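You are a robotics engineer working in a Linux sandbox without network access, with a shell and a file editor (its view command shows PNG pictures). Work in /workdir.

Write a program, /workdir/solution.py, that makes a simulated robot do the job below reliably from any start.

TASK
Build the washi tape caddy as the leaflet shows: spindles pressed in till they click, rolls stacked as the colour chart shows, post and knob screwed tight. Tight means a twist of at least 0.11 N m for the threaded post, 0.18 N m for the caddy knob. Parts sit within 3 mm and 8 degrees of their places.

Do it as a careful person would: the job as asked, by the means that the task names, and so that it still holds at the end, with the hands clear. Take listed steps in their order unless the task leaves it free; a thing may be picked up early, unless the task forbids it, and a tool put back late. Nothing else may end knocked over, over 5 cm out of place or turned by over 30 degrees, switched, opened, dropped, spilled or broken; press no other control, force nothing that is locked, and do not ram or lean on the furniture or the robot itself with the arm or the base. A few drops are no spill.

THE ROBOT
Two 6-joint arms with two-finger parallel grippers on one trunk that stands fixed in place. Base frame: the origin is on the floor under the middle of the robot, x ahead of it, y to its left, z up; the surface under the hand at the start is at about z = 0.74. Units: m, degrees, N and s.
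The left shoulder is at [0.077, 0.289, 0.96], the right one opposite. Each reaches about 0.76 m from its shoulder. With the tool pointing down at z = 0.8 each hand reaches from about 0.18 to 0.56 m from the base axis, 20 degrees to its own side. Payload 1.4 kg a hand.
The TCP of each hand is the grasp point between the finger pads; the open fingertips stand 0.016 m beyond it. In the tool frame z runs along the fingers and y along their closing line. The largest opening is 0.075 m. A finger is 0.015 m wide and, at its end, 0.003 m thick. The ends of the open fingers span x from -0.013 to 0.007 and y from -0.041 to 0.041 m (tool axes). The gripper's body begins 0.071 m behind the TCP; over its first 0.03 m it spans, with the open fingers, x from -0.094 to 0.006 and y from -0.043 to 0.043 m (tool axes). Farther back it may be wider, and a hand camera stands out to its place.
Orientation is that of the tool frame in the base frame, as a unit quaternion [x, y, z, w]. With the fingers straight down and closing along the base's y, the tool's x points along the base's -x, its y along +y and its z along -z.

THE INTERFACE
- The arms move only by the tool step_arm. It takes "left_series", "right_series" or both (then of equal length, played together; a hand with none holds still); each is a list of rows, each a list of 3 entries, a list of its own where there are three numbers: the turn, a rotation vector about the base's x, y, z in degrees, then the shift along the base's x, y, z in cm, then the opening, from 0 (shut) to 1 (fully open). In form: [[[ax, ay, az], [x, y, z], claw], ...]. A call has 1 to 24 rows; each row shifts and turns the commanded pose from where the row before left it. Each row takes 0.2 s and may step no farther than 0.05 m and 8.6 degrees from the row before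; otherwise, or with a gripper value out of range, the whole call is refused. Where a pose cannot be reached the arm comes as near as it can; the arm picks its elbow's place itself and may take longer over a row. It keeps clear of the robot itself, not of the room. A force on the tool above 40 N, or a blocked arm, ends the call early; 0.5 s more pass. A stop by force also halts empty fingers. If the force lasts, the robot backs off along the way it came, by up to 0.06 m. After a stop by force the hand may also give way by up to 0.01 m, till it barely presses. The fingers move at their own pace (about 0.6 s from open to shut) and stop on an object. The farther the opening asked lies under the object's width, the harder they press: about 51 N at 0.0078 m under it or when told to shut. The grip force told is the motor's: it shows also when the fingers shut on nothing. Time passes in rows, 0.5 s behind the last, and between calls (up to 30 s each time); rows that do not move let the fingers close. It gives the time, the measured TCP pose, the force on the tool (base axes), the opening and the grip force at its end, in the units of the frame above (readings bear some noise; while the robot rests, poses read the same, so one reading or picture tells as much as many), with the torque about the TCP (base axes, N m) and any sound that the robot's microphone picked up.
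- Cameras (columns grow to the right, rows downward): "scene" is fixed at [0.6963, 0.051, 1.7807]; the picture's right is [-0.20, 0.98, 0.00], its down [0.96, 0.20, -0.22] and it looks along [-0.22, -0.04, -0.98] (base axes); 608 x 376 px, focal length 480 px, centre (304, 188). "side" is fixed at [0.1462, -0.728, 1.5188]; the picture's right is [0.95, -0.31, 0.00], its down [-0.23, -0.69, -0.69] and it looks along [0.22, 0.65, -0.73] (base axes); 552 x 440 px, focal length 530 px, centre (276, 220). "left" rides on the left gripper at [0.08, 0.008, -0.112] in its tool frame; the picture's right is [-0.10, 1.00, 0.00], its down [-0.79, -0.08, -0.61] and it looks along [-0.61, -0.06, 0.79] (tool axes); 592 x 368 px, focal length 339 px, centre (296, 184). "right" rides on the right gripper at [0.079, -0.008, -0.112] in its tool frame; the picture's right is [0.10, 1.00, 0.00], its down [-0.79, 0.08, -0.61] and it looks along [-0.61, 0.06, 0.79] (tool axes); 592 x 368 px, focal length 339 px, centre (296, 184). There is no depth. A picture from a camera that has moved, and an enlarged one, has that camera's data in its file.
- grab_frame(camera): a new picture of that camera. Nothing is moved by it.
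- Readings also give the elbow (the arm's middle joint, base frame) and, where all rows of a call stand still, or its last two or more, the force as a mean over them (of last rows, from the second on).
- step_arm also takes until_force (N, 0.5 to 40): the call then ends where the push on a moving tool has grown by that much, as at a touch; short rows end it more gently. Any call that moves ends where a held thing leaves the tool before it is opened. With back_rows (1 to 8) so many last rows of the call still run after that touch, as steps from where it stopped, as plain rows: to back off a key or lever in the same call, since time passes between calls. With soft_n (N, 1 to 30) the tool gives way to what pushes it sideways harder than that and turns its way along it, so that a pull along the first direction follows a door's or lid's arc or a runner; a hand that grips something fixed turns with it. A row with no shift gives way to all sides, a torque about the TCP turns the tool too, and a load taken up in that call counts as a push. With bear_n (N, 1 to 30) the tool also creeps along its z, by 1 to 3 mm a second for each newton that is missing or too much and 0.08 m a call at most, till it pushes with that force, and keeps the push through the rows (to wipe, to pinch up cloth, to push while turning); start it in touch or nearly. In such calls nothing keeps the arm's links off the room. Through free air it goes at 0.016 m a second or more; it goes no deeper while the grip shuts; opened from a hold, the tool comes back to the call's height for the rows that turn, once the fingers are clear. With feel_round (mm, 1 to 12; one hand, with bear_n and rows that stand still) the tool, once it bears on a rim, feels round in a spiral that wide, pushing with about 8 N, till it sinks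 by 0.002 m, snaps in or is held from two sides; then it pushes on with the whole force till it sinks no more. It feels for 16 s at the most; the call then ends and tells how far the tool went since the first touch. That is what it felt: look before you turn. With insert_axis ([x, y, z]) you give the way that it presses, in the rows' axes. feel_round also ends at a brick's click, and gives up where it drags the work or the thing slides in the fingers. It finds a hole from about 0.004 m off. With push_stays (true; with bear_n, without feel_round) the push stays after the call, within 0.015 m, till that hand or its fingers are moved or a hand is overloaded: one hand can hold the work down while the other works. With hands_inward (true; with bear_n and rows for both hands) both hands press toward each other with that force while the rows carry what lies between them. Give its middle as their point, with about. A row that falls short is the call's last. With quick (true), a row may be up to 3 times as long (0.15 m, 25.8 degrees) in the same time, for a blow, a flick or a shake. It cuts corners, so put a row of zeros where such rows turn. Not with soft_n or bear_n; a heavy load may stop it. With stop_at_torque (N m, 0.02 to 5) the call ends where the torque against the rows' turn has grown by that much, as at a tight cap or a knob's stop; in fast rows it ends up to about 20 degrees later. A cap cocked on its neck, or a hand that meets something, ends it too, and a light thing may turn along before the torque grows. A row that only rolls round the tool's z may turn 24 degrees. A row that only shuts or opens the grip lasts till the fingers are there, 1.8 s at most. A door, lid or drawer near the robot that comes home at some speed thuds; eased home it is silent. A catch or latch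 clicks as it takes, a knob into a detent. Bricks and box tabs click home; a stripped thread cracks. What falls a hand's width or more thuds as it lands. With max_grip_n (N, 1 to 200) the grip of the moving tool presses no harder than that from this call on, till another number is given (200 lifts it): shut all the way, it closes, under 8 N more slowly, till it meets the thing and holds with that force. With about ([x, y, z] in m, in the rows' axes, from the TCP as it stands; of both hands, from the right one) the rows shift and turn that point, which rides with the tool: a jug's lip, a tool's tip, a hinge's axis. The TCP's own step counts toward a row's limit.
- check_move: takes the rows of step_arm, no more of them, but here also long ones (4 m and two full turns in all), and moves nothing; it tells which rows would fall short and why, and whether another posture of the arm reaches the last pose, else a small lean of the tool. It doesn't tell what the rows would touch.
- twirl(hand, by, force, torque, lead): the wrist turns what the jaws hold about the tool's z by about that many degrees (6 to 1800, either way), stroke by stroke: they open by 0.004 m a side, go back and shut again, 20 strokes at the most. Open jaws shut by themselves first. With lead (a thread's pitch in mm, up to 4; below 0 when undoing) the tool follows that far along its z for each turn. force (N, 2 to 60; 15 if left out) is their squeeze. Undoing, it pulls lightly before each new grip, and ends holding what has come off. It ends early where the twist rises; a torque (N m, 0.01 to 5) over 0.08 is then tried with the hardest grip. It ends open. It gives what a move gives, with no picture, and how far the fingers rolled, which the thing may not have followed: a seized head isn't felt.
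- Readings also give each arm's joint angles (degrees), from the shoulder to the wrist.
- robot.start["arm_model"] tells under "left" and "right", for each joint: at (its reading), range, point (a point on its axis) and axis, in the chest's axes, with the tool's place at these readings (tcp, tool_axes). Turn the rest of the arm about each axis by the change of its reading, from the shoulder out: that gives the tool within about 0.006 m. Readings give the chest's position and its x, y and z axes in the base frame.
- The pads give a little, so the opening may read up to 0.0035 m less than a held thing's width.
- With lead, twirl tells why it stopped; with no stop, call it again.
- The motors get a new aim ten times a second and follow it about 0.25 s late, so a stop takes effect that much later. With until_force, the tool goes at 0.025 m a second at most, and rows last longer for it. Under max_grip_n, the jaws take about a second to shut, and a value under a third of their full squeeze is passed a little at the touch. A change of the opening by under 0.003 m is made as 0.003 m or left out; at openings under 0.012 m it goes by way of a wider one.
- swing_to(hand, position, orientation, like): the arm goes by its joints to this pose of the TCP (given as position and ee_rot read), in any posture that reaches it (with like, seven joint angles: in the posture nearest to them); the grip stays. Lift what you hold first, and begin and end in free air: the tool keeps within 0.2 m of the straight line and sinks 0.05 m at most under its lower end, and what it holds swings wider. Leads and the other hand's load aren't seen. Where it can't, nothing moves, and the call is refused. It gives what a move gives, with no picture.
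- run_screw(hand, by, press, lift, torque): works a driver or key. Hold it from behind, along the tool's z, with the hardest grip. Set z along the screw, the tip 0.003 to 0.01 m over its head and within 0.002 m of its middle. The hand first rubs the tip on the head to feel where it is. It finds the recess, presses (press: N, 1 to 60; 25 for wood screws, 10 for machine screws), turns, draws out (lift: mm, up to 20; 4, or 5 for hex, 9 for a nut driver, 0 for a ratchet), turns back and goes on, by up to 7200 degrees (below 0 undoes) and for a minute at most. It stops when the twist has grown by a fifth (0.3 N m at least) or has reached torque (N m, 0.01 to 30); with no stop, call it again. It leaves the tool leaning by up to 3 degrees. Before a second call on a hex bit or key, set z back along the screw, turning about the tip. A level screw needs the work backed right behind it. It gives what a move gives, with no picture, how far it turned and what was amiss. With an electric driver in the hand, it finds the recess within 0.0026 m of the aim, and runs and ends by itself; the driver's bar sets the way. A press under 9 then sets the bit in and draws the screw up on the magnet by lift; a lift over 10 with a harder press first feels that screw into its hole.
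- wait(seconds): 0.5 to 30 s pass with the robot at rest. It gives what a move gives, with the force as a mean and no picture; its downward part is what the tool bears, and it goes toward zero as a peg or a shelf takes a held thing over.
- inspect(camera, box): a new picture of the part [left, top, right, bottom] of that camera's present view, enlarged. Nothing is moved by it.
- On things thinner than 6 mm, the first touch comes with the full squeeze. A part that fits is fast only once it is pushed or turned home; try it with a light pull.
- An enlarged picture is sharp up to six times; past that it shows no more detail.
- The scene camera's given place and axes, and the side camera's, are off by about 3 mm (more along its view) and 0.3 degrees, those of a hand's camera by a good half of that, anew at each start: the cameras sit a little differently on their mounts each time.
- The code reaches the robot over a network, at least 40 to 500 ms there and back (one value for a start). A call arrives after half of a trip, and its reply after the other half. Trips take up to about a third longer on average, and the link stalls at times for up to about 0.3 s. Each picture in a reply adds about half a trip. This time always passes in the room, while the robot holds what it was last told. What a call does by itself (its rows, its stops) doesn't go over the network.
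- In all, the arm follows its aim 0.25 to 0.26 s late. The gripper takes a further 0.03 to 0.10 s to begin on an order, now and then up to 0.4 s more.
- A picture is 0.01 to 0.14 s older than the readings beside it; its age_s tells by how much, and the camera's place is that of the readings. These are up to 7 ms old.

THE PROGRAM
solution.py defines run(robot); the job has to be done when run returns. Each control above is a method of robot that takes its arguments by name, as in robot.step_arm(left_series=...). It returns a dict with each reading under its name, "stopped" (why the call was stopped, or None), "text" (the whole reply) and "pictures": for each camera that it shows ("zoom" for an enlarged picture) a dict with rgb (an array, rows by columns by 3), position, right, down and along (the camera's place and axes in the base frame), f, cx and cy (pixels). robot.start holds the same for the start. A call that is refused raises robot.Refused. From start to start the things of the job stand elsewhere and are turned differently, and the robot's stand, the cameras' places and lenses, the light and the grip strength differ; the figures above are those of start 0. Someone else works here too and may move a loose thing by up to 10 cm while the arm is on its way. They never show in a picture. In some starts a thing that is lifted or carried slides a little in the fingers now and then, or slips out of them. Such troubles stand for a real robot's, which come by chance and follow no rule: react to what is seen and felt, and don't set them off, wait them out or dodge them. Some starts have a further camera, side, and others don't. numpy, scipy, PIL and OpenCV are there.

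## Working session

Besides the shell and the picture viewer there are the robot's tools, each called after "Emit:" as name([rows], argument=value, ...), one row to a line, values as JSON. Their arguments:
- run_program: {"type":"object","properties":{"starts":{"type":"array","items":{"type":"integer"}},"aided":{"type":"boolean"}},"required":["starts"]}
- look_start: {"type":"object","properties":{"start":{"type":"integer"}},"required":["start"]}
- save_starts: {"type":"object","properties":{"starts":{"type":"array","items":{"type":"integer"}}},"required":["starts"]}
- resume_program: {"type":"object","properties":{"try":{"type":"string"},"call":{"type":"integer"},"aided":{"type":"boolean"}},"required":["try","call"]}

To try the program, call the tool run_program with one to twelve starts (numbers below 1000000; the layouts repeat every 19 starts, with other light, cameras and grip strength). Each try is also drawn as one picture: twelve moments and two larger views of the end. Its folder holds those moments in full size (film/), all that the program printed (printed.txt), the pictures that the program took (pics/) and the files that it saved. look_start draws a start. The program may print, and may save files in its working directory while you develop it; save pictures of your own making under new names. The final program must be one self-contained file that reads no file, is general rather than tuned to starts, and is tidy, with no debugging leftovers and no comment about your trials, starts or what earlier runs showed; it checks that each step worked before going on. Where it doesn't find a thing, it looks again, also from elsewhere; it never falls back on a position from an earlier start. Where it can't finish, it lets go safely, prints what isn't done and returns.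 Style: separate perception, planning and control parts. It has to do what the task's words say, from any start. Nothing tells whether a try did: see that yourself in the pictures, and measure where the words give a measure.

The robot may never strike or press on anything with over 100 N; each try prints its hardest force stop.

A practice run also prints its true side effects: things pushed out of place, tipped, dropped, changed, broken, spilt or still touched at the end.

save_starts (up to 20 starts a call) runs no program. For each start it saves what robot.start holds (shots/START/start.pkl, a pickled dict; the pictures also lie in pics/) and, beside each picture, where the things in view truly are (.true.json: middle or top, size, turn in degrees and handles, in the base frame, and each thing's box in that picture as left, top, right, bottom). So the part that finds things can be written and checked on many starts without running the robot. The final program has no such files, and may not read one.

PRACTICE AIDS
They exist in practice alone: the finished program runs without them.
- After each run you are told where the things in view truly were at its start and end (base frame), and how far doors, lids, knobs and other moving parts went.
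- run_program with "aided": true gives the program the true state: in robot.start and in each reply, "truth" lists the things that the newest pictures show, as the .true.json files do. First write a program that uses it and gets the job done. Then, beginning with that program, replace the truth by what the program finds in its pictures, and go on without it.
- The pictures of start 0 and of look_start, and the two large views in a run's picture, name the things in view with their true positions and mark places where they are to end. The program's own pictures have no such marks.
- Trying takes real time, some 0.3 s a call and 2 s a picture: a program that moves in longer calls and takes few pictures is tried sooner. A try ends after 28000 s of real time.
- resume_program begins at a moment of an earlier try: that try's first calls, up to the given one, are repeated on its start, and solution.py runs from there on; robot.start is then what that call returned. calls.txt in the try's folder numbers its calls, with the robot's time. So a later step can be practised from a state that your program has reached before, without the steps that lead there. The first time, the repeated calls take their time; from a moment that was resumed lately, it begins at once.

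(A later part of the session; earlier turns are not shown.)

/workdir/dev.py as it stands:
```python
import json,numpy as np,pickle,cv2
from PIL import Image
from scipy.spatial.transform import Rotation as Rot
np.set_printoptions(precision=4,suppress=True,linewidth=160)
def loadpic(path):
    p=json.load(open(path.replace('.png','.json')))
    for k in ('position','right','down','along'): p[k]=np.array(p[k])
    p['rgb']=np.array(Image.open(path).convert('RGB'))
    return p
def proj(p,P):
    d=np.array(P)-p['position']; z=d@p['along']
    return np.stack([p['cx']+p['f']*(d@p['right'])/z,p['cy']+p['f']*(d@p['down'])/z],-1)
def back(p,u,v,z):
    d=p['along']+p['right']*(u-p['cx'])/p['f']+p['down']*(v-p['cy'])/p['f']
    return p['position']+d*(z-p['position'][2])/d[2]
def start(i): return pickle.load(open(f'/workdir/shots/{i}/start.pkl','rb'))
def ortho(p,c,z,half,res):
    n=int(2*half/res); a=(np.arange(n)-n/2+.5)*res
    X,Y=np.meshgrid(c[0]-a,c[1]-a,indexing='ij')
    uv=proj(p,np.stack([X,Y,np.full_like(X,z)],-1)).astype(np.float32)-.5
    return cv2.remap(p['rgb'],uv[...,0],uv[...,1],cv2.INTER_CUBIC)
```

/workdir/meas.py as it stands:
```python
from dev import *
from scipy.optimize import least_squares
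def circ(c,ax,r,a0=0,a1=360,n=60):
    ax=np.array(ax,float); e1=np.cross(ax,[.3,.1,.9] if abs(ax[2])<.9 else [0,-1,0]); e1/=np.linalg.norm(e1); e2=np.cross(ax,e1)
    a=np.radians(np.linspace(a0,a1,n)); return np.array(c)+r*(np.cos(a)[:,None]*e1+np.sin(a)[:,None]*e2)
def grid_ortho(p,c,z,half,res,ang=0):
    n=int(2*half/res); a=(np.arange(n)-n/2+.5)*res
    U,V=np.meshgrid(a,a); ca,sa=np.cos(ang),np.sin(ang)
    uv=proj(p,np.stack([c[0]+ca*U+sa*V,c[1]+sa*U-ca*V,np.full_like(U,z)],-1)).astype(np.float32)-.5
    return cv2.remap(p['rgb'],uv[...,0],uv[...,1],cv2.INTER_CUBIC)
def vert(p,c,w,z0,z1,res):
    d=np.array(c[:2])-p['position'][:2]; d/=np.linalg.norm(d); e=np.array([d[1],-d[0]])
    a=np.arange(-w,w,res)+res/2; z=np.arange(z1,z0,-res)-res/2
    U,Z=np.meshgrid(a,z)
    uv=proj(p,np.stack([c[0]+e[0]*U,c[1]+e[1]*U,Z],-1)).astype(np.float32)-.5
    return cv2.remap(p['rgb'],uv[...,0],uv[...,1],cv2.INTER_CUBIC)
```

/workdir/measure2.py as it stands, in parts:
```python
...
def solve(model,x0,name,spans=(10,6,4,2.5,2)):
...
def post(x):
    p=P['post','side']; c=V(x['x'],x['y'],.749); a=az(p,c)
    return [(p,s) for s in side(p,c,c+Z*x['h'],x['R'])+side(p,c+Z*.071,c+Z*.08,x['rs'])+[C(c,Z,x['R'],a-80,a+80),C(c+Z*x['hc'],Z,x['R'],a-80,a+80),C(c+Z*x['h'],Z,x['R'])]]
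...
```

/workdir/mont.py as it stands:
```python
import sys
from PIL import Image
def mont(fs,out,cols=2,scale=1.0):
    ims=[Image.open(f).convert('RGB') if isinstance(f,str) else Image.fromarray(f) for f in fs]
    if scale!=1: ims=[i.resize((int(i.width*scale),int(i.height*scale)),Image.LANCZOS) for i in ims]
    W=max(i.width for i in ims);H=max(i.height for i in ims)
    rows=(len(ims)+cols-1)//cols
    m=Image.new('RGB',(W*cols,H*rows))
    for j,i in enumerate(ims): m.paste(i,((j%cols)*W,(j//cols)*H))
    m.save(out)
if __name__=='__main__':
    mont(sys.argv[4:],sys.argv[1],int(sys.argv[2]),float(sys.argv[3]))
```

View /workdir/tmp/a.png

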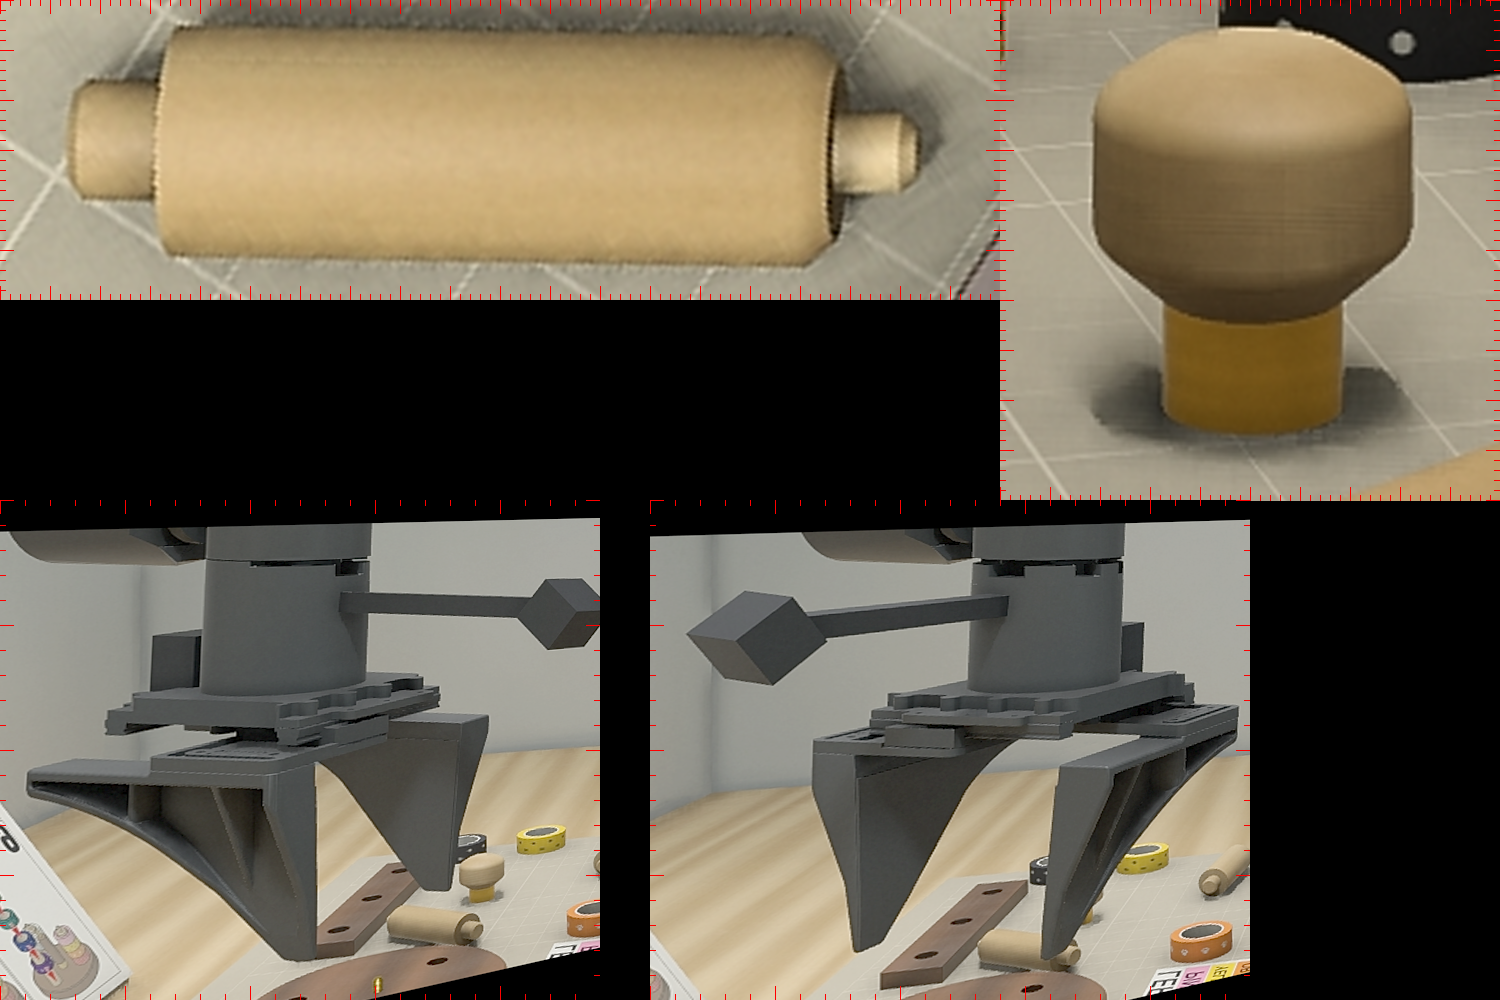

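```bash
cd /workdir
cat > src/10_head.py <<'E'
"""Builds the washi tape caddy: post, spindles, rolls, plate and knob.

The file has four parts. GEOMETRY holds the shapes of the parts and of the gripper.
PERCEPTION finds those shapes in pictures. PLANNING chooses grasps and ways.
CONTROL moves the arms, and checks each step of the leaflet before it goes on.
Poses are 4 x 4 matrices, lengths are in metres unless they are marked MM.
"""
import itertools

import cv2
import numpy as np
from scipy.optimize import linear_sum_assignment
from scipy.spatial import ConvexHull
from scipy.spatial.transform import Rotation

cv2.setNumThreads(1)

MM = 0.001
DEG = np.pi / 180
X, Y, Z = np.eye(3)
HANDS = ("left", "right")


E
cat > src/20_geometry.py <<'E'
# ======================================================================================
# GEOMETRY
# ======================================================================================

def unit(v):
    return v / np.maximum(np.linalg.norm(v, axis=-1, keepdims=True), 1e-12)


def length(v):
    return float(np.linalg.norm(v))


def turn(vector):
    """The rotation matrix of a rotation vector."""
    return cv2.Rodrigues(np.asarray(vector, float))[0]


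def turn_vector(matrix):
    return Rotation.from_matrix(matrix).as_rotvec()


def turn_onto(a, b):
    """The smallest rotation that takes the direction a to the direction b."""
    axis = np.cross(a, b)
    if length(axis) < 1e-9:
        axis = np.cross(a, X if abs(a[0]) < 0.9 else Y)
    return turn(unit(axis) * angle_between(a, b))


def angle_between(a, b):
    return float(np.arctan2(length(np.cross(a, b)), a @ b))


def bearing(v):
    return float(np.arctan2(v[1], v[0]))


def heading(angle):
    return np.array([np.cos(angle), np.sin(angle), 0.0])


def wrap(angle, period=2 * np.pi):
    return (angle + period / 2) % period - period / 2


def frame(position=(0, 0, 0), rotation=None):
    pose = np.eye(4)
    pose[:3, 3] = position
    if rotation is not None:
        pose[:3, :3] = rotation
    return pose


def inverse(pose):
    return frame(-pose[:3, :3].T @ pose[:3, 3], pose[:3, :3].T)


def apply(pose, points):
    return np.asarray(points) @ pose[:3, :3].T + pose[:3, 3]


def shifted(pose, shift):
    return frame(pose[:3, 3] + shift, pose[:3, :3])


def twist(step, pivot):
    """The motion that turns by step[:3] about the pivot and then shifts by step[3:]."""
    rotation = turn(step[:3])
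    return frame(pivot - rotation @ pivot + step[3:], rotation)


def difference(goal, pose):
    """The step that takes a pose to the goal, about the pose's own origin."""
    return np.r_[turn_vector(goal[:3, :3] @ pose[:3, :3].T), goal[:3, 3] - pose[:3, 3]]


def stepped(pose, step):
    return twist(step, pose[:3, 3]) @ pose


def around(angles):
    return np.stack([np.cos(angles), np.sin(angles), np.zeros_like(angles)], -1)


def edge_rows(points, tangents, outward, polarity=0):
    """Edge points as rows: place, direction, outer side, and +1 if that side is the brighter."""
    rows = np.empty((len(points), 10))
    rows[:, 0:3], rows[:, 3:6], rows[:, 6:9], rows[:, 9] = points, tangents, outward, polarity
    return rows


def circle_rows(centre, radius, spacing, polarity=0, start=0.0, sweep=2 * np.pi):
    count = max(int(radius * sweep / spacing), int(16 * sweep / (2 * np.pi)))
    radial = around(start + (np.arange(count) + 0.5) * sweep / count)
    return edge_rows(centre + radius * radial, np.cross(Z, radial), radial, polarity)


def line_rows(start, end, outward, spacing, polarity=0):
    count = max(int(length(end - start) / spacing), 1)
    share = (np.arange(count)[:, None] + 0.5) / count
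    return edge_rows(start + share * (end - start), unit(end - start), outward, polarity)


class Shape:
    """A rigid part: the edges that a camera sees of it, and upright cylinders that fill it."""

    cylinders = np.zeros((0, 5))  # x, y, radius, bottom, top

    @property
    def middle(self):
        return Z * (self.cylinders[:, 3].min() + self.cylinders[:, 4].max()) / 2

    @property
    def extent(self):
        """The radius of a ball round the middle that holds the whole part."""
        x, y, radius, bottom, top = self.cylinders.T
        height = np.maximum(abs(bottom - self.middle[2]), abs(top - self.middle[2]))
        return float(np.hypot(np.hypot(x, y) + radius, height).max())

    def hides(self, points, eye):
        """Which points lie behind this part for an eye; all in the part's frame."""
        x, y, radius, bottom, top = self.cylinders.T[:, :, None]
        slack = 0.4 * MM
        ray = eye - points
        px, py = points[:, 0] - x, points[:, 1] - y
        a = ray[:, 0] ** 2 + ray[:, 1] ** 2 + 1e-12
        b = px * ray[:, 0] + py * ray[:, 1]
        square = b * b - a * (px * px + py * py - (radius - slack) ** 2)
        root = np.sqrt(np.maximum(square, 0))
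        rise = np.where(abs(ray[:, 2]) < 1e-9, 1e-9, ray[:, 2])
        low, high = (bottom + slack - points[:, 2]) / rise, (top - slack - points[:, 2]) / rise
        enter = np.maximum(np.maximum((-b - root) / a, np.minimum(low, high)), 0)
        leave = np.minimum(np.minimum((-b + root) / a, np.maximum(low, high)), 1)
        return ((square > 0) & (enter < leave)).any(0)

    def gap(self, points):
        """The distance of points from the part, below zero inside it."""
        x, y, radius, bottom, top = self.cylinders.T[:, :, None]
        out = np.hypot(points[:, 0] - x, points[:, 1] - y) - radius
        over = np.maximum(bottom - points[:, 2], points[:, 2] - top)
        inside = np.minimum(np.maximum(out, over), 0)
        return (np.hypot(np.maximum(out, 0), np.maximum(over, 0)) + inside).min(0)


class Turned(Shape):
    """A part that is round about its z.

    The profile lists (radius, height, mark) in MM, from the bottom outwards and upwards.
    A corner marked "smooth" or "hollow" shows only against the background or not at all;
    a number marks a sharp one, and tells which side is brighter (0: either).
    """

    def __init__(self, name, profile, spacing, holes=()):
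        self.name, self.spacing = name, spacing * MM
        self.corners = np.array([corner[:2] for corner in profile]) * MM
        self.marks = [corner[2] for corner in profile]
        slope = unit(np.diff(self.corners, axis=0))
        self.normals = np.c_[slope[:, 1], -slope[:, 0]]
        self.holes = [circle_rows(centre, radius, 1.2 * MM, 1) for centre, radius in holes]
        self.rings = [circle_rows(Z * height, radius, self.spacing * min(1, radius / (8 * MM)))
                      if radius > 0 else None for radius, height in self.corners]
        cylinders = []
        for (r0, z0), (r1, z1) in zip(self.corners, self.corners[1:]):
            if z1 > z0:
                cuts = np.linspace(0, 1, 2 + int(abs(r1 - r0) / (2.5 * MM)))
                radii, heights = r0 + cuts * (r1 - r0), z0 + cuts * (z1 - z0)
                for radius, low, high in zip(np.minimum(radii[1:], radii[:-1]), heights, heights[1:]):
                    if cylinders and cylinders[-1][2] == radius:
                        cylinders[-1][4] = high
                    else:
                        cylinders.append([0, 0, radius, low, high])
        self.cylinders = np.array(cylinders)

    def edges(self, eye):
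        rows = list(self.holes) if self.holes and eye[2] > 0 else []
        for k, (ring, mark) in enumerate(zip(self.rings, self.marks)):
            if ring is None or mark == "hollow":
                continue
            ring, sight = ring.copy(), eye - ring[:, :3]
            sides = [ring[:, 6:9] * normal[0] + Z * normal[1] for normal in self.normals[k - 1:k + 1]]
            below, above = ((side * sight).sum(1) > 0 for side in sides)
            if mark in (0, "smooth"):
                ring[:, 6:9] = sides[0] + sides[1]
            else:
                ring[:, 9] = mark
            rows.append(ring[below != above if mark == "smooth" else below | above])
        distance, towards = np.hypot(eye[0], eye[1]), bearing(eye)
        for (r0, z0), (r1, z1) in zip(self.corners, self.corners[1:]):
            if z1 - z0 > 1.4 * MM:
                cosine = (r0 + (r1 - r0) / (z1 - z0) * (eye[2] - z0)) / max(distance, 1e-9)
                if abs(cosine) < 1:
                    for side in (-1, 1):
                        radial = heading(towards + side * np.arccos(cosine))
                        rows.append(line_rows(radial * r0 + Z * z0, radial * r1 + Z * z1, radial,
                                              min(self.spacing, 1.5 * MM)))
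        return np.concatenate(rows)


class Star(Shape):
    """The three-armed plate; its origin is the middle of its lower face."""

    name = "plate"
    half_width, thickness = 16 * MM, 8 * MM

    def __init__(self):
        rim, self.holes, cylinders = [], [circle_rows(np.zeros(3), 3.85 * MM, 1.0 * MM, 1)], []
        for k in range(3):
            along, across = heading(k * 120 * DEG), heading((k * 120 + 90) * DEG)
            tip = along * SOCKET_RADIUS
            rim.append(circle_rows(tip, self.half_width, 2.5 * MM, 0, (k * 120 - 90) * DEG, np.pi))
            for side in (across, -across):
                offset = side * self.half_width
                rim.append(line_rows(along * 11 * MM + offset, tip + offset, side, 2.5 * MM))
            self.holes.append(circle_rows(tip, 4.75 * MM, 1.2 * MM, 1))
            cylinders += [[*(tip * share)[:2], self.half_width, 0, self.thickness]
                          for share in (0.2, 0.46, 0.73, 1)]
        self.rim, self.holes = np.concatenate(rim), np.concatenate(self.holes)
        self.cylinders = np.array(cylinders)

    def edges(self, eye):
        near, far = (self.thickness, 0.0) if eye[2] > self.thickness / 2 else (0.0, self.thickness)
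        face = np.concatenate([self.rim, self.holes])
        foot = self.rim[((eye - self.rim[:, :3]) * self.rim[:, 6:9]).sum(1) > 0]
        face[:, 2], foot[:, 2] = near, far
        return np.concatenate([face, foot])


SOCKET_RADIUS = 45 * MM
SOCKETS = {"back": 0.0, "left": 120 * DEG, "right": -120 * DEG}
BASE_HEIGHT, MAT_HEIGHT = 17.5 * MM, 9 * MM
STUD_HEIGHT, POST_HEIGHT, PEG_LENGTH, ROLL_HEIGHT = 9.5 * MM, 66 * MM, 10 * MM, 15 * MM

BASE = Turned("base", [(0, -17.5, 0), (72, -17.5, 0), (72, -2, "smooth"), (70, 0, "smooth"),
                       (3, 0, "hollow"), (3, 8, "hollow"), (2, 9.5, "hollow"), (0, 9.5, 0)], 4,
              holes=[(heading(angle) * SOCKET_RADIUS, 6.1 * MM) for angle in SOCKETS.values()])
POST = Turned("post", [(0, 0, 0), (10, 0, 0), (10, 11, 0), (10, 66, 0), (2.9, 66, "hollow"),
                       (2.9, 80.5, "hollow"), (2, 82, "smooth"), (0, 82, 0)], 1.5)
SPINDLE = Turned("spindle", [(0, -10, 0), (4.9, -10, "smooth"), (5.9, -9, "smooth"), (5.9, 0, "hollow"),
                             (11.5, 0, 0), (11.5, 63, "smooth"), (9.5, 66, "smooth"), (4, 66, "hollow"),
                             (4, 72, "smooth"), (2.8, 74, "smooth"), (0, 74, 0)], 1.5)
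ROLL = Turned("roll", [(0, 0, 0), (20, 0, 0), (20, 15, 0), (13.25, 15, 1), (0, 15, 0)], 2)
KNOB = Turned("knob", [(0, 0, 0), (9, 0, 0), (9, 11, 0), (16, 17.5, "smooth"), (16, 29, "smooth"),
                       (14.5, 32, "smooth"), (8, 35, "smooth"), (0, 35.5, 0)], 1.5)
PLATE = Star()


class Part:
    """One thing on the table: a shape at a pose."""

    def __init__(self, shape, pose, colour=None):
        self.shape, self.pose, self.colour = shape, pose, colour

    @property
    def name(self):
        return f"{self.colour} {self.shape.name}" if self.colour else self.shape.name

    @property
    def middle(self):
        return apply(self.pose, self.shape.middle)

    @property
    def axis(self):
        return self.pose[:3, 2]

    def at(self, pose):
        return Part(self.shape, pose, self.colour)

    def hides(self, points, eye):
        sight = unit(points - eye)
        near = np.linalg.norm(np.cross(self.middle - eye, sight), axis=1) < self.shape.extent
        hidden = np.zeros(len(points), bool)
        if near.any():
            local = inverse(self.pose)
            hidden[near] = self.shape.hides(apply(local, points[near]), apply(local, eye))
        return hidden

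    def gap(self, points):
        return self.shape.gap(apply(inverse(self.pose), points))


class Gripper:
    """The gripper at a pose and an opening, as far as it blocks a view or may touch things."""

    # Cuts through a finger in MM: tool z, rear x, front x, thickness.
    CUTS = np.array([(16, -7, 7, 3), (0, -20, 7, 6), (-20, -38, 7, 11), (-37, -60, 7, 17),
                     (-52, -94, 7, 23), (-71, -94, 7, 23)]) * MM
    FULL_OPENING = 75 * MM

    def __init__(self, pose, opening):
        self.pose, self.opening = pose, opening

    @staticmethod
    def hull(cuts):
        corners = [(x, y, z) for z, rear, front, thickness in cuts
                   for x in (rear, front) for y in (0, thickness)]
        return np.unique(ConvexHull(corners).equations.round(9), axis=0)

    def hides(self, points, eye):
        local = inverse(self.pose)
        points, eye = apply(local, points), apply(local, eye)
        share = (-0.058 - eye[2]) / np.maximum(points[:, 2] - eye[2], 1e-9)
        hidden = eye[0] + share * (points[:, 0] - eye[0]) < 0.008
        for side, planes in itertools.product((-1, 1), FINGER_HULLS):
            start, end = (p * [1, side, 1] - Y * self.opening / 2 for p in (eye, points))
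            margin = np.where(planes[:, 1] < -0.99, 1.0 * MM, 2.5 * MM)
            height = planes[:, :3] @ start + planes[:, 3] - margin
            slope = (end - start) @ planes[:, :3].T
            cross = -height / np.where(abs(slope) < 1e-12, 1e-12, slope)
            enter = np.where(slope < 0, cross, 0).max(1)
            hidden |= enter < np.minimum(np.where(slope >= 0, cross, 1).min(1), 1)
        return hidden


FINGER_HULLS = [Gripper.hull(Gripper.CUTS[:3]), Gripper.hull(Gripper.CUTS[2:])]


E
cat > src/30_fit.py <<'E'
# ======================================================================================
# PERCEPTION
# ======================================================================================

class View:
    """A picture with its camera's pose. The camera's axes are right, down and along."""

    def __init__(self, picture, pose=None):
        self.rgb = np.asarray(picture["rgb"])
        self.focal = picture["f"]
        self.centre = np.array([picture["cx"], picture["cy"]])
        self.size = np.array(self.rgb.shape[1::-1])
        self.pose = self.told_pose(picture) if pose is None else pose
        self._tones = {}

    @staticmethod
    def told_pose(picture):
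        u, _, v = np.linalg.svd(np.column_stack([picture[k] for k in ("right", "down", "along")]))
        return frame(picture["position"], u @ v)

    @property
    def eye(self):
        return self.pose[:3, 3]

    def local(self, points):
        return (np.asarray(points) - self.eye) @ self.pose[:3, :3]

    def project(self, points):
        local = self.local(points)
        return self.centre + self.focal * local[..., :2] / np.maximum(local[..., 2:], 1e-3)

    def shows(self, points, border=3):
        pixels = self.project(points)
        inside = ((pixels > border) & (pixels < self.size - border)).all(-1)
        return inside & (self.local(points)[..., 2] > 0.02)

    def onto_level(self, points, height):
        """Where the lines of sight through the points meet a level plane."""
        sight = points - self.eye
        return self.eye + sight * (height - self.eye[2]) / np.minimum(sight[..., 2:], -1e-6)

    def tones(self, blur):
        """The picture in logarithms, so that an edge counts the same in light and shade."""
        blur = 0.8 * 2 ** (round(2 * np.log2(max(blur, 0.8) / 0.8)) / 2)
        if blur not in self._tones:
            if len(self._tones) > 1:
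                self._tones.pop(next(iter(self._tones)))
            self._tones[blur] = np.log(cv2.GaussianBlur(self.rgb.astype(np.float32), (0, 0), blur) + 25)
        return self._tones[blur], blur

    def colours(self, points):
        return sample(self.rgb, self.project(points)[None])[0].astype(float)


def sample(image, pixels):
    pixels = (pixels - 0.5).astype(np.float32)
    return cv2.remap(image, pixels[..., 0], pixels[..., 1], cv2.INTER_LINEAR,
                     borderMode=cv2.BORDER_REPLICATE)


def visible_edges(parts, eye, blockers=()):
    """The edge rows of the parts in the world, without those that something hides."""
    found = []
    for part in parts:
        rows = part.shape.edges(apply(inverse(part.pose), eye))
        rows[:, :9] = (rows[:, :9].reshape(-1, 3) @ part.pose[:3, :3].T).reshape(-1, 9)
        rows[:, :3] += part.pose[:3, 3]
        found.append(rows)
    rows = np.concatenate(found)
    for blocker in (*parts, *blockers):
        rows = rows[~blocker.hides(rows[:, :3], eye)]
    return rows


def picture_normals(view, rows):
    """Each edge point's pixel, and the direction across the edge to its outer side."""
    pixels = view.project(rows[:, :3])
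    along = unit(view.project(rows[:, :3] + 1e-4 * rows[:, 3:6]) - pixels)
    normals = np.c_[along[:, 1], -along[:, 0]]
    outward = view.project(rows[:, :3] + 1e-4 * rows[:, 6:9]) - pixels
    return pixels, normals * np.where((normals * outward).sum(1) < 0, -1, 1)[:, None]


class EdgeSearch:
    """Looks across each expected edge of one view for the edges that are really there."""

    STEPS = 12
    CLEAR_CONTRAST = 0.12

    def __init__(self, view, rows, reach):
        self.view, self.points = view, rows[:, :3]
        pixels, self.normals = picture_normals(view, rows)
        self.scale = view.focal / view.local(self.points)[:, 2]
        self.span = max(reach * float(np.median(self.scale)), 2.5)
        step = self.span / self.STEPS
        tones, blur = view.tones(0.7 * step)
        gap = max(int(round(blur / step)), 1)
        offsets = np.arange(-self.STEPS - gap - 1, self.STEPS + gap + 2) * step
        lines = pixels[:, None] + offsets[None, :, None] * self.normals[:, None]
        sideways = 1.5 * blur * np.c_[-self.normals[:, 1], self.normals[:, 0]][:, None]
        before, centre, after = (sample(tones, lines + k * sideways) for k in (-1, 0, 1))
        profile = (before + centre + after) / 3
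        change = (profile[:, 2 * gap:] - profile[:, :-2 * gap]) * blur / (gap * step)
        strength = np.linalg.norm(change, axis=2)
        strength *= np.where(change.sum(2) * rows[:, 9:] < 0, 0.3, 1)
        askew = np.linalg.norm(after - before, axis=2)[:, gap + 1:-gap - 1] / 1.5
        low, mid, high = strength[:, :-2], strength[:, 1:-1], strength[:, 2:]
        peak = (mid > low) & (mid >= high)
        fraction = np.where(peak, (high - low) / np.maximum(2 * (2 * mid - low - high), 1e-9), 0)
        self.offsets = offsets[gap + 1:-gap - 1] + fraction * step
        clear = mid ** 2 / (mid ** 2 + self.CLEAR_CONTRAST ** 2 + 2 * askew ** 2)
        self.merits = peak * clear * np.sqrt(mid / (mid.max(1, keepdims=True) + 1e-9))
        self.pixels = pixels

    def match(self, motion, softness):
        """For the points after a motion: how far each is from its best edge, and that edge's merit."""
        points = apply(motion, self.points)
        moved = ((self.view.project(points) - self.pixels) * self.normals).sum(1)
        misses = self.offsets - moved[:, None]
        width = max(softness * self.span, 0.7)
        merits = self.merits / (1 + (misses / width) ** 2) ** 2
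        best = np.arange(len(points)), merits.argmax(1)
        return points, misses[best] / self.scale, merits[best]

    def slopes(self, points, pivot):
        """How each point moves across its edge, per turn about the pivot and per shift."""
        local = self.view.local(points)
        inward = -(self.normals * local[:, :2]).sum(1) / local[:, 2]
        across = np.c_[self.normals, inward] @ self.view.pose[:3, :3].T
        return np.c_[np.cross(points - pivot, across), across]


class Fit:
    """The motion that lays some parts onto their edges in the views, and how well it does."""

    def __init__(self, motion, pivot, covariance, support, seen):
        self.motion, self.pivot, self.covariance = motion, pivot, covariance
        self.support, self.seen = support, seen


def spread(turns, shifts, axes=None):
    """A covariance of turns (degrees) and shifts (MM), about and along the columns of axes."""
    sigma = np.r_[np.broadcast_to(turns, 3) * DEG, np.broadcast_to(shifts, 3) * MM]
    axes = np.kron(np.eye(2), np.eye(3) if axes is None else axes)
    return axes @ np.diag(sigma ** 2) @ axes.T


def fit_edges(parts, views, pivot, doubt, reach, blockers=(), start=None):
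    """Moves the parts together till their edges lie on those of the pictures.

    doubt is the covariance of that motion beforehand, reach how far off an edge may be.
    """
    weight, step = np.linalg.inv(doubt), np.zeros(6) if start is None else np.array(start, float)
    normal, support, seen = weight, 0.0, 0
    reaches = [reach]
    while reaches[-1] > 0.9 * MM:
        reaches.append(reaches[-1] / 2)
    for reach in reaches:
        motion = twist(step, pivot)
        placed = [part.at(motion @ part.pose) for part in parts]
        searches, sights = [], {}
        for view in views:
            key = view.eye.tobytes()
            if key not in sights:
                sights[key] = visible_edges(placed, view.eye, blockers)
            rows = sights[key][view.shows(sights[key][:, :3])]
            if len(rows) > 4:
                searches.append(EdgeSearch(view, rows, reach))
        if not searches:
            return Fit(motion, pivot, doubt, 0.0, 0)
        origin, seen = inverse(motion), sum(len(search.points) for search in searches)
        for softness in (0.6, 0.45, 0.3, 0.3):
            normal, pull, support = weight.copy(), -weight @ step, 0.0
            for search in searches:
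                points, misses, merits = search.match(twist(step, pivot) @ origin, softness)
                slopes = search.slopes(points, pivot + step[3:])
                noise = (0.08 * MM) ** 2 + (0.35 / search.scale) ** 2 + (0.12 * reach) ** 2
                weights = merits / noise * min(1, 60 / seen)
                normal += slopes.T @ (slopes * weights[:, None])
                pull += slopes.T @ (weights * misses)
                support += np.minimum(2 * merits, 1).sum() / seen
            step = step + np.linalg.solve(normal, pull)
    return Fit(twist(step, pivot), pivot + step[3:], np.linalg.inv(normal), support, seen)


E
cat > build.sh <<'E'
#!/bin/bash
cd /workdir; cat src/[0-9]*.py "$@" > solution.py
E
chmod +x build.sh
cat > devlib.py <<'E'
import glob,json,pickle,time,os
os.environ['OMP_NUM_THREADS']='1'; os.environ['OPENBLAS_NUM_THREADS']='1'
for _f in sorted(glob.glob('/workdir/src/[0-9]*.py')): exec(compile(open(_f).read(),_f,'exec'))
from PIL import Image
from mont import mont
np.set_printoptions(precision=4,suppress=True,linewidth=170)
def loadpic(path):
    p=json.load(open(path.replace('.png','.json'))); p['rgb']=np.array(Image.open(path).convert('RGB')); return p
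def start(i): return pickle.load(open(f'/workdir/shots/{i}/start.pkl','rb'))
def truth(i):
    d={}
    for f in glob.glob(f'/workdir/shots/{i%19}/pics/*.true.json'):
        for t in json.load(open(f))['things']: d[(t['name'],tuple(t['centre']))]=t
    return list(d.values())
def draw(view,parts,blockers=(),im=None,col=(0,255,255)):
    im=view.rgb.copy() if im is None else im
    if not parts: return im
    rows=visible_edges(parts,view.eye,blockers); rows=rows[view.shows(rows[:,:3])]
    for u in view.project(rows[:,:3]): im[int(u[1]),int(u[0])]=col
    return im
E
cat > calib1.py <<'E'
from devlib import *
def rpose(r,h): return frame(r[h+'_position'],Rotation.from_quat(r[h+'_ee_rot']).as_matrix())
def coarse(view,parts,blockers,tcp):
    tones,_=view.tones(2.2); gx=cv2.Sobel(tones,cv2.CV_32F,1,0)/8; gy=cv2.Sobel(tones,cv2.CV_32F,0,1)/8
    a=(gx*gx).sum(2); b=(gx*gy).sum(2); c=(gy*gy).sum(2); m=a+c+.02**2
    F=np.dstack([(a-c)/m,2*b/m])
    rows=visible_edges(parts,view.eye,blockers); rows=rows[view.shows(rows[:,:3],-20)]
    best=(-1,)
    for roll in np.arange(-8,9,2)*DEG:
      for dz in (-.01,0,.01):
        M=twist(np.r_[view.pose[:3,2]*roll,view.pose[:3,2]*dz],view.eye); r=rows.copy(); r[:,:3]=apply(M,r[:,:3])
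        uv,n=picture_normals(view,r); k=np.c_[n[:,0]**2-n[:,1]**2,2*n[:,0]*n[:,1]]
        S=45; Fp=np.pad(F,((S+40,S+40),(S+40,S+40),(0,0))); acc=0
        for (u,v),kk in zip(uv.astype(int)[::2],k[::2]):
            if -35<u<625 and -35<v<400: acc=acc+Fp[v+40:v+40+2*S+1:2,u+40:u+40+2*S+1:2]@kk
        j=np.unravel_index(np.argmax(acc),acc.shape)
        if acc[j]>best[0]: best=(acc[j],M,j[1]*2-S,j[0]*2-S)
    _,M,du,dv=best
    M=twist(np.r_[view.pose[:3,:3]@[-dv/view.focal/1.1,du/view.focal/1.1,0],0,0,0],view.eye)@M
    return difference(M@frame(tcp),frame(tcp))
out={}
for s in (0,18,9):
    st,log=pickle.load(open(f'runs/005_start{s}/log.pkl','rb'))
    T=st['truth']; post=np.array([t for t in T if 'post' in t['name']][0]['centre'])
    parts=[Part(ROLL,frame([*t['centre'][:2],t['foot_top_z'][0]])) for t in T if 'roll' in t['name'] and t['tilt']==0]
    parts+=[Part(POST,frame([*post[:2],.749])),Part(BASE,frame([post[0]-.07,post[1]+.13,.7665])),Part(PLATE,frame([post[0]-.03,post[1]-.115,.757]))]
    ims=[]; res=[]
    for h,r,pic,p,R in log:
        v=View(pic); tool=rpose(r,h); g=[Gripper(tool,.075)]
        x=coarse(v,parts,g,tool[:3,3]); f=fit_edges(parts,[v],tool[:3,3],spread(4,10),8*MM,g,x)
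        true=inverse(f.motion)@tool; res.append((h,r,true,f.support,f.covariance))
        ims.append(draw(v,[q.at(f.motion@q.pose) for q in parts],g))
    print(s,np.round([x[3] for x in res],2)); out[s]=(st['arm_model'],res)
    if s==0: mont(ims[::8],'tmp/a.png',2)
pickle.dump(out,open('tmp/calib.pkl','wb'))
E
time python3 calib1.py
```

```text
0 [0.56 0.54 0.51 0.31 0.57 0.55 0.57 0.59 0.38 0.51 0.48 0.51 0.58 0.61 0.48 0.6  0.3  0.42 0.48 0.47 0.59 0.52 0.57 0.41 0.09 0.1  0.35 0.58 0.53 0.08 0.82 0.65 0.32
 0.64 0.33 0.25 0.47 0.39 0.3  0.39 0.43 0.34 0.57 0.07 0.61 0.62 0.52 0.44]
18 [0.45 0.54 0.5  0.46 0.42 0.44 0.42 0.51 0.76 0.42 0.44 0.55 0.53 0.41 0.44 0.51 0.38 0.41 0.47 0.53 0.43 0.42 0.5  0.45 0.56 0.46 0.37 0.56 0.55 0.44 0.39 0.55 0.53
 0.57 0.54 0.47 0.47 0.54 0.51 0.51 0.51 0.56 0.42 0.5  0.36 0.5  0.59 0.56]
9 [0.48 0.62 0.45 0.53 0.59 0.54 0.44 0.61 0.55 0.48 0.52 0.52 0.48 0.52 0.57 0.48 0.51 0.53 0.67 0.44 0.57 0.4  0.47 0.57 0.48 0.61 0.6  0.59 0.44 0.53 0.61 0.6  0.55
 0.54 0.47 0.58 0.54 0.61 0.6  0.61 0.62 0.51 0.63 0.51 0.5  0.61 0.42 0.45]
real	1m32.074s
user	1m29.165s
sys	0m0.923s
```

View /workdir/tmp/a.png

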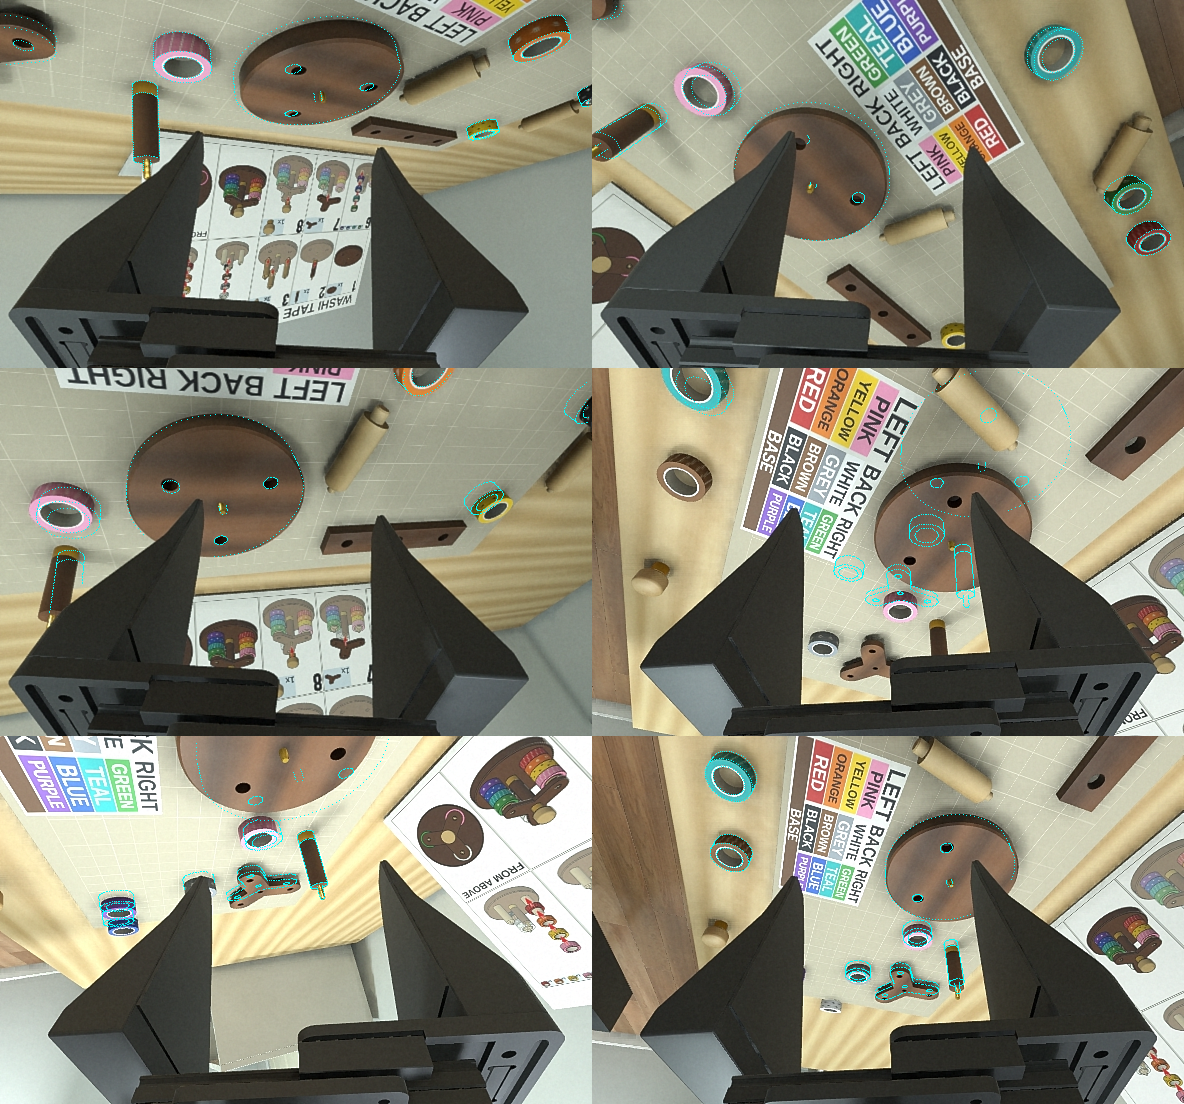

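```bash
cd /workdir; cat > calib2.py <<'E'
from devlib import *
def rpose(r,h): return frame(r[h+'_position'],Rotation.from_quat(r[h+'_ee_rot']).as_matrix())
old=pickle.load(open('tmp/calib.pkl','rb')); out={}
def fk(m,q,dq):
    T=np.eye(4)
    for j in (0,1,3,4,5,6):
        T=T@twist(np.r_[np.array(m['axis'][j])*(q[j]+dq[j]-m['at'][j])*DEG,0,0,0],np.array(m['point'][j]))
    u,_,v=np.linalg.svd(np.array(m['tool_axes']).T)
    return shifted(T@frame(m['tcp'],u@v),[0,0,.96])
from scipy.optimize import least_squares
for s in (0,18,9):
    st,log=pickle.load(open(f'runs/005_start{s}/log.pkl','rb'))
    T=st['truth']; post=np.array([t for t in T if 'post' in t['name']][0]['centre'])
    parts=[Part(ROLL,frame([*t['centre'][:2],t['foot_top_z'][0]])) for t in T if 'roll' in t['name'] and t['tilt']==0]
    parts+=[Part(POST,frame([*post[:2],.749])),Part(BASE,frame([post[0]-.07,post[1]+.135,.7665])),Part(PLATE,frame([post[0]-.032,post[1]-.115,.757]))]
    res=old[s][1]; am=st['arm_model']
    for it in range(2):
        new=[]; views=[]
        for hand in HANDS[::-1]:
            good=[x for x in res if x[0]==hand and x[3]>.45]
            def pred(x,r):
                q=r[hand+'_joint angles']; dq=np.insert(x[:6],2,0)
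                return shifted(fk(am[hand],q,dq)@inverse(fk(am[hand],q,0*dq))@rpose(r,hand),x[6:9]*MM)
            f=lambda x:np.concatenate([difference(g[2],pred(x,g[1]))/np.r_[[.5*DEG]*3,[2*MM]*3] for g in good]+[x/5])
            x=least_squares(f,np.zeros(9),loss='cauchy').x
            for h,r,pic,p,R in log:
                if h!=hand: continue
                v=View(pic); tool=rpose(r,h); est=pred(x,r); v.pose=est@inverse(tool)@v.pose; g=[Gripper(est,.075)]
                ft=fit_edges(parts,[v],est[:3,3],spread(2,6),7*MM,g)
                true=inverse(ft.motion)@est; new.append((h,r,true,ft.support,ft.covariance)); v.pose=inverse(ft.motion)@v.pose; v._tones={}
                views.append((v,true,ft.support))
        res=new
        for q in parts[-3:]:
            d=[]
            for v,true,sup in views:
                if sup>.5:
                    ft=fit_edges([q],[v],q.middle,spread([.01,.01,1],[3,3,.01]),2*MM,[Gripper(true,.075)]); v._tones={}
                    if ft.support>.5 and ft.seen>60: d.append(difference(ft.motion@q.pose,q.pose))
            q.pose=stepped(q.pose,np.median(d,0)); print(q.name,q.pose[:3,3]-post,end='; ')
        print(np.round(np.percentile([x[3] for x in res],[0,10,50]),2))
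    out[s]=(am,res)
pickle.dump(out,open('tmp/calib2.pkl','wb'))
E
time python3 calib2.py
```

```text
post [ 0.0006 -0.0004 -0.041 ]; base [-0.0697  0.1351 -0.0235]; plate [-0.0321 -0.1148 -0.033 ]; [0.05 0.23 0.74]
post [ 0.0008 -0.0005 -0.041 ]; base [-0.0695  0.1352 -0.0235]; plate [-0.0321 -0.1148 -0.033 ]; [0.05 0.37 0.76]
post [ 0.0009 -0.0007 -0.041 ]; base [-0.0698  0.1351 -0.0235]; plate [-0.032  -0.1148 -0.033 ]; [0.46 0.55 0.64]
post [ 0.0011 -0.0009 -0.041 ]; base [-0.0697  0.1352 -0.0235]; plate [-0.032  -0.1147 -0.033 ]; [0.55 0.57 0.66]
post [ 0.0005 -0.0004 -0.041 ]; base [-0.0696  0.135  -0.0235]; plate [-0.032  -0.1148 -0.033 ]; [0.58 0.65 0.75]
post [ 0.0008 -0.0006 -0.041 ]; base [-0.0694  0.135  -0.0235]; plate [-0.0319 -0.1148 -0.033 ]; [0.6  0.66 0.75]
real	1m8.542s
user	1m4.328s
sys	0m0.987s
```

```bash
cd /workdir; cat > calib3.py <<'E'
from devlib import *
def rpose(r,h): return frame(r[h+'_position'],Rotation.from_quat(r[h+'_ee_rot']).as_matrix())
D=pickle.load(open('tmp/calib2.pkl','rb'))
J6=(0,1,3,4,5,6)
def jac(m,q,tcp):
    T=np.eye(4); cols=[]; pts=[]; axs=[]
    for j in J6:
        a=T[:3,:3]@np.array(m['axis'][j]); p=apply(T,np.array(m['point'][j]))+[0,0,.96]; pts.append(p); axs.append(a)
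        cols.append(np.r_[a,np.cross(a,tcp-p)])
        T=T@twist(np.r_[np.array(m['axis'][j])*(q[j]-m['at'][j])*DEG,0,0,0],np.array(m['point'][j]))
    return np.array(cols).T,np.array(pts),np.array(axs)
sc=np.r_[[DEG]*3,[MM]*3]
for s in D:
    am,res=D[s]
    for h in HANDS:
        G=[x for x in res if x[0]==h and x[3]>.56]
        rows=[]
        for _,r,true,sup,cov in G:
            t=rpose(r,h); J,pts,axs=jac(am[h],r[h+'_joint angles'],t[:3,3]); rows.append((difference(true,t),J,t,pts,axs,np.array(r[h+'_joint angles'])[list(J6)]))
        y=np.concatenate([x[0]/sc for x in rows])
        print(s,h,len(G),'raw rms',np.sqrt((y.reshape(-1,6)**2).mean(0)).round(1))
        def grav(x):
            d,J,t,pts,axs,q=x; com=[(pts[1]+pts[2])/2,(pts[2]+pts[3])/2,pts[4],pts[5]+t[:3,2]*.03]; mass=[1.5,1.0,.4,.7]; first=[1,2,4,5]
            return np.array([sum(axs[j]@np.cross(c-pts[j],-Z*9.8*m) for c,m,f in zip(com,mass,first) if f>=j) for j in range(6)])
        feats={'off':lambda x:x[1]*DEG,'tool':lambda x:np.kron(np.eye(2),x[2][:3,:3])*sc,'world':lambda x:np.eye(6)[:,3:]*MM,
               'grav':lambda x:x[1]*DEG*grav(x),'gain':lambda x:x[1]*DEG*(x[5]-np.array([20,30,85,60,90,0]))/50}
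        for names in(['off'],['off','tool'],['off','tool','grav'],['off','tool','gain'],['off','tool','grav','gain']):
            A=np.concatenate([np.concatenate([feats[n](x) for n in names],1)/sc[:,None] for x in rows]); w=np.tile([4,4,4,1,1,1],len(rows))
            c=np.linalg.solve((A.T*w**2)@A+np.eye(A.shape[1])/9,(A.T*w**2)@y); e=(y-A@c).reshape(-1,6)
            print('   ',names,np.sqrt((e**2).mean(0)).round(2), c.round(1) if len(names) in(2,) or 'grav' in names and len(names)==3 else '')
E
python3 calib3.py
```

```text
0 left 18 raw rms [ 5.9  3.2  0.6  7.6 17.8 10.4]
    ['off'] [0.28 0.52 0.22 3.03 4.96 2.89] 
    ['off', 'tool'] [0.25 0.37 0.17 2.63 2.92 2.78] [-0.8  3.2 -4.2  7.   2.3 -0.6  0.3  0.2  0.2 -5.1  1.4  3.8]
    ['off', 'tool', 'grav'] [0.41 0.27 0.21 2.41 2.63 1.65] [-0.8  5.1 -5.   6.6  2.1 -1.1  0.1  0.1 -0.2 -4.3  2.   3.4  0.  -0.2  0.   1.5 -1.7 -0. ]
    ['off', 'tool', 'gain'] [0.35 0.29 0.33 2.13 2.14 1.75] 
    ['off', 'tool', 'grav', 'gain'] [0.34 0.33 0.35 2.04 2.13 1.48] 
0 right 24 raw rms [1.6 1.8 5.3 5.5 4.1 1.7]
    ['off'] [0.19 0.28 0.17 1.88 1.84 2.34] 
    ['off', 'tool'] [0.22 0.26 0.18 1.73 1.48 2.18] [ 0.4 -1.4  2.3 -2.1  0.9  4.4  0.  -0.1  1.5  0.8  2.9 -0.6]
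    ['off', 'tool', 'grav'] [0.29 0.35 0.16 1.28 1.35 1.42] [ 0.4 -2.7  3.7 -2.1  0.9  4.1 -0.  -0.2  1.8  0.5  3.   0.9  0.   0.1 -0.3  0.4  1.9  0. ]
    ['off', 'tool', 'gain'] [0.23 0.29 0.22 0.95 0.99 1.62] 
    ['off', 'tool', 'grav', 'gain'] [0.23 0.29 0.22 0.91 1.02 1.38] 
18 left 24 raw rms [1.4 1.3 0.8 1.1 1.4 2.2]
    ['off'] [0.21 0.16 0.16 1.35 0.96 1.22] 
    ['off', 'tool'] [0.17 0.16 0.17 1.14 0.68 1.14] [ 0.5  0.2  0.5 -0.6  1.7 -0.2  0.   0.1  0.5 -0.2 -0.5 -2.4]
    ['off', 'tool', 'grav'] [0.17 0.14 0.17 1.12 0.69 1.12] [ 0.5 -0.2 -0.4 -0.6  1.7 -0.2 -0.   0.1  0.5 -0.2 -0.4 -2.   0.   0.   0.2  0.1  0.  -0. ]
    ['off', 'tool', 'gain'] [0.17 0.14 0.17 0.99 0.7  1.14] 
    ['off', 'tool', 'grav', 'gain'] [0.17 0.13 0.17 0.96 0.72 1.1 ] 
18 right 21 raw rms [0.8 2.1 2.2 1.7 6.4 2.2]
    ['off'] [0.34 0.38 0.23 1.48 2.28 1.56] 
    ['off', 'tool'] [0.31 0.36 0.2  1.42 1.75 1.46] [ 1.4 -0.5  1.4 -2.2  1.3 -0.9  0.3  0.2 -0.2 -2.  -0.2 -1.5]
    ['off', 'tool', 'grav'] [0.39 0.27 0.19 1.27 1.69 1.05] [ 1.5 -1.2  1.6 -2.1  1.4 -0.7  0.2  0.1 -0.4 -2.3 -0.2 -0.9  0.   0.1 -0.1  0.   1.7  0. ]
    ['off', 'tool', 'gain'] [0.38 0.28 0.21 1.33 1.51 1.07] 
    ['off', 'tool', 'grav', 'gain'] [0.38 0.28 0.21 1.28 1.53 1.  ] 
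9 left 24 raw rms [0.4 0.4 1.8 4.5 3.2 3. ]
    ['off'] [0.13 0.18 0.15 1.58 2.78 1.48] 
    ['off', 'tool'] [0.1  0.16 0.13 0.7  0.74 0.89] [ 0.1 -0.2  0.7 -0.4  0.2  1.2 -0.1 -0.2 -0.7  2.7 -0.9 -5.4]
    ['off', 'tool', 'grav'] [0.13 0.12 0.14 0.58 0.68 0.52] [ 0.1 -0.9  1.  -0.2  0.3  1.2  0.  -0.3 -0.7  2.5 -1.1 -4.2  0.   0.1 -0.1  0.4  1.5  0. ]
    ['off', 'tool', 'gain'] [0.13 0.12 0.14 0.56 0.67 0.57] 
    ['off', 'tool', 'grav', 'gain'] [0.13 0.12 0.14 0.54 0.65 0.52] 
9 right 24 raw rms [4.6 1.6 5.2 9.4 9.3 5.9]
    ['off'] [0.31 0.46 0.26 2.84 3.44 5.11] 
    ['off', 'tool'] [0.32 0.45 0.26 2.96 3.07 4.68] [ 0.5 -2.9  4.7 -5.5 -1.7  3.8  0.2 -0.1  2.4  0.4  2.8 -5. ]
    ['off', 'tool', 'grav'] [0.6  0.43 0.26 2.06 2.71 1.57] [ 0.6 -6.   9.7 -5.2 -1.5  3.6  0.1 -0.3  2.7  0.1  2.7 -1.3  0.   0.4 -1.2  1.3  4.3  0. ]
    ['off', 'tool', 'gain'] [0.47 0.4  0.48 1.48 1.71 1.76] 
    ['off', 'tool', 'grav', 'gain'] [0.45 0.38 0.47 1.36 1.77 1.69] 
```

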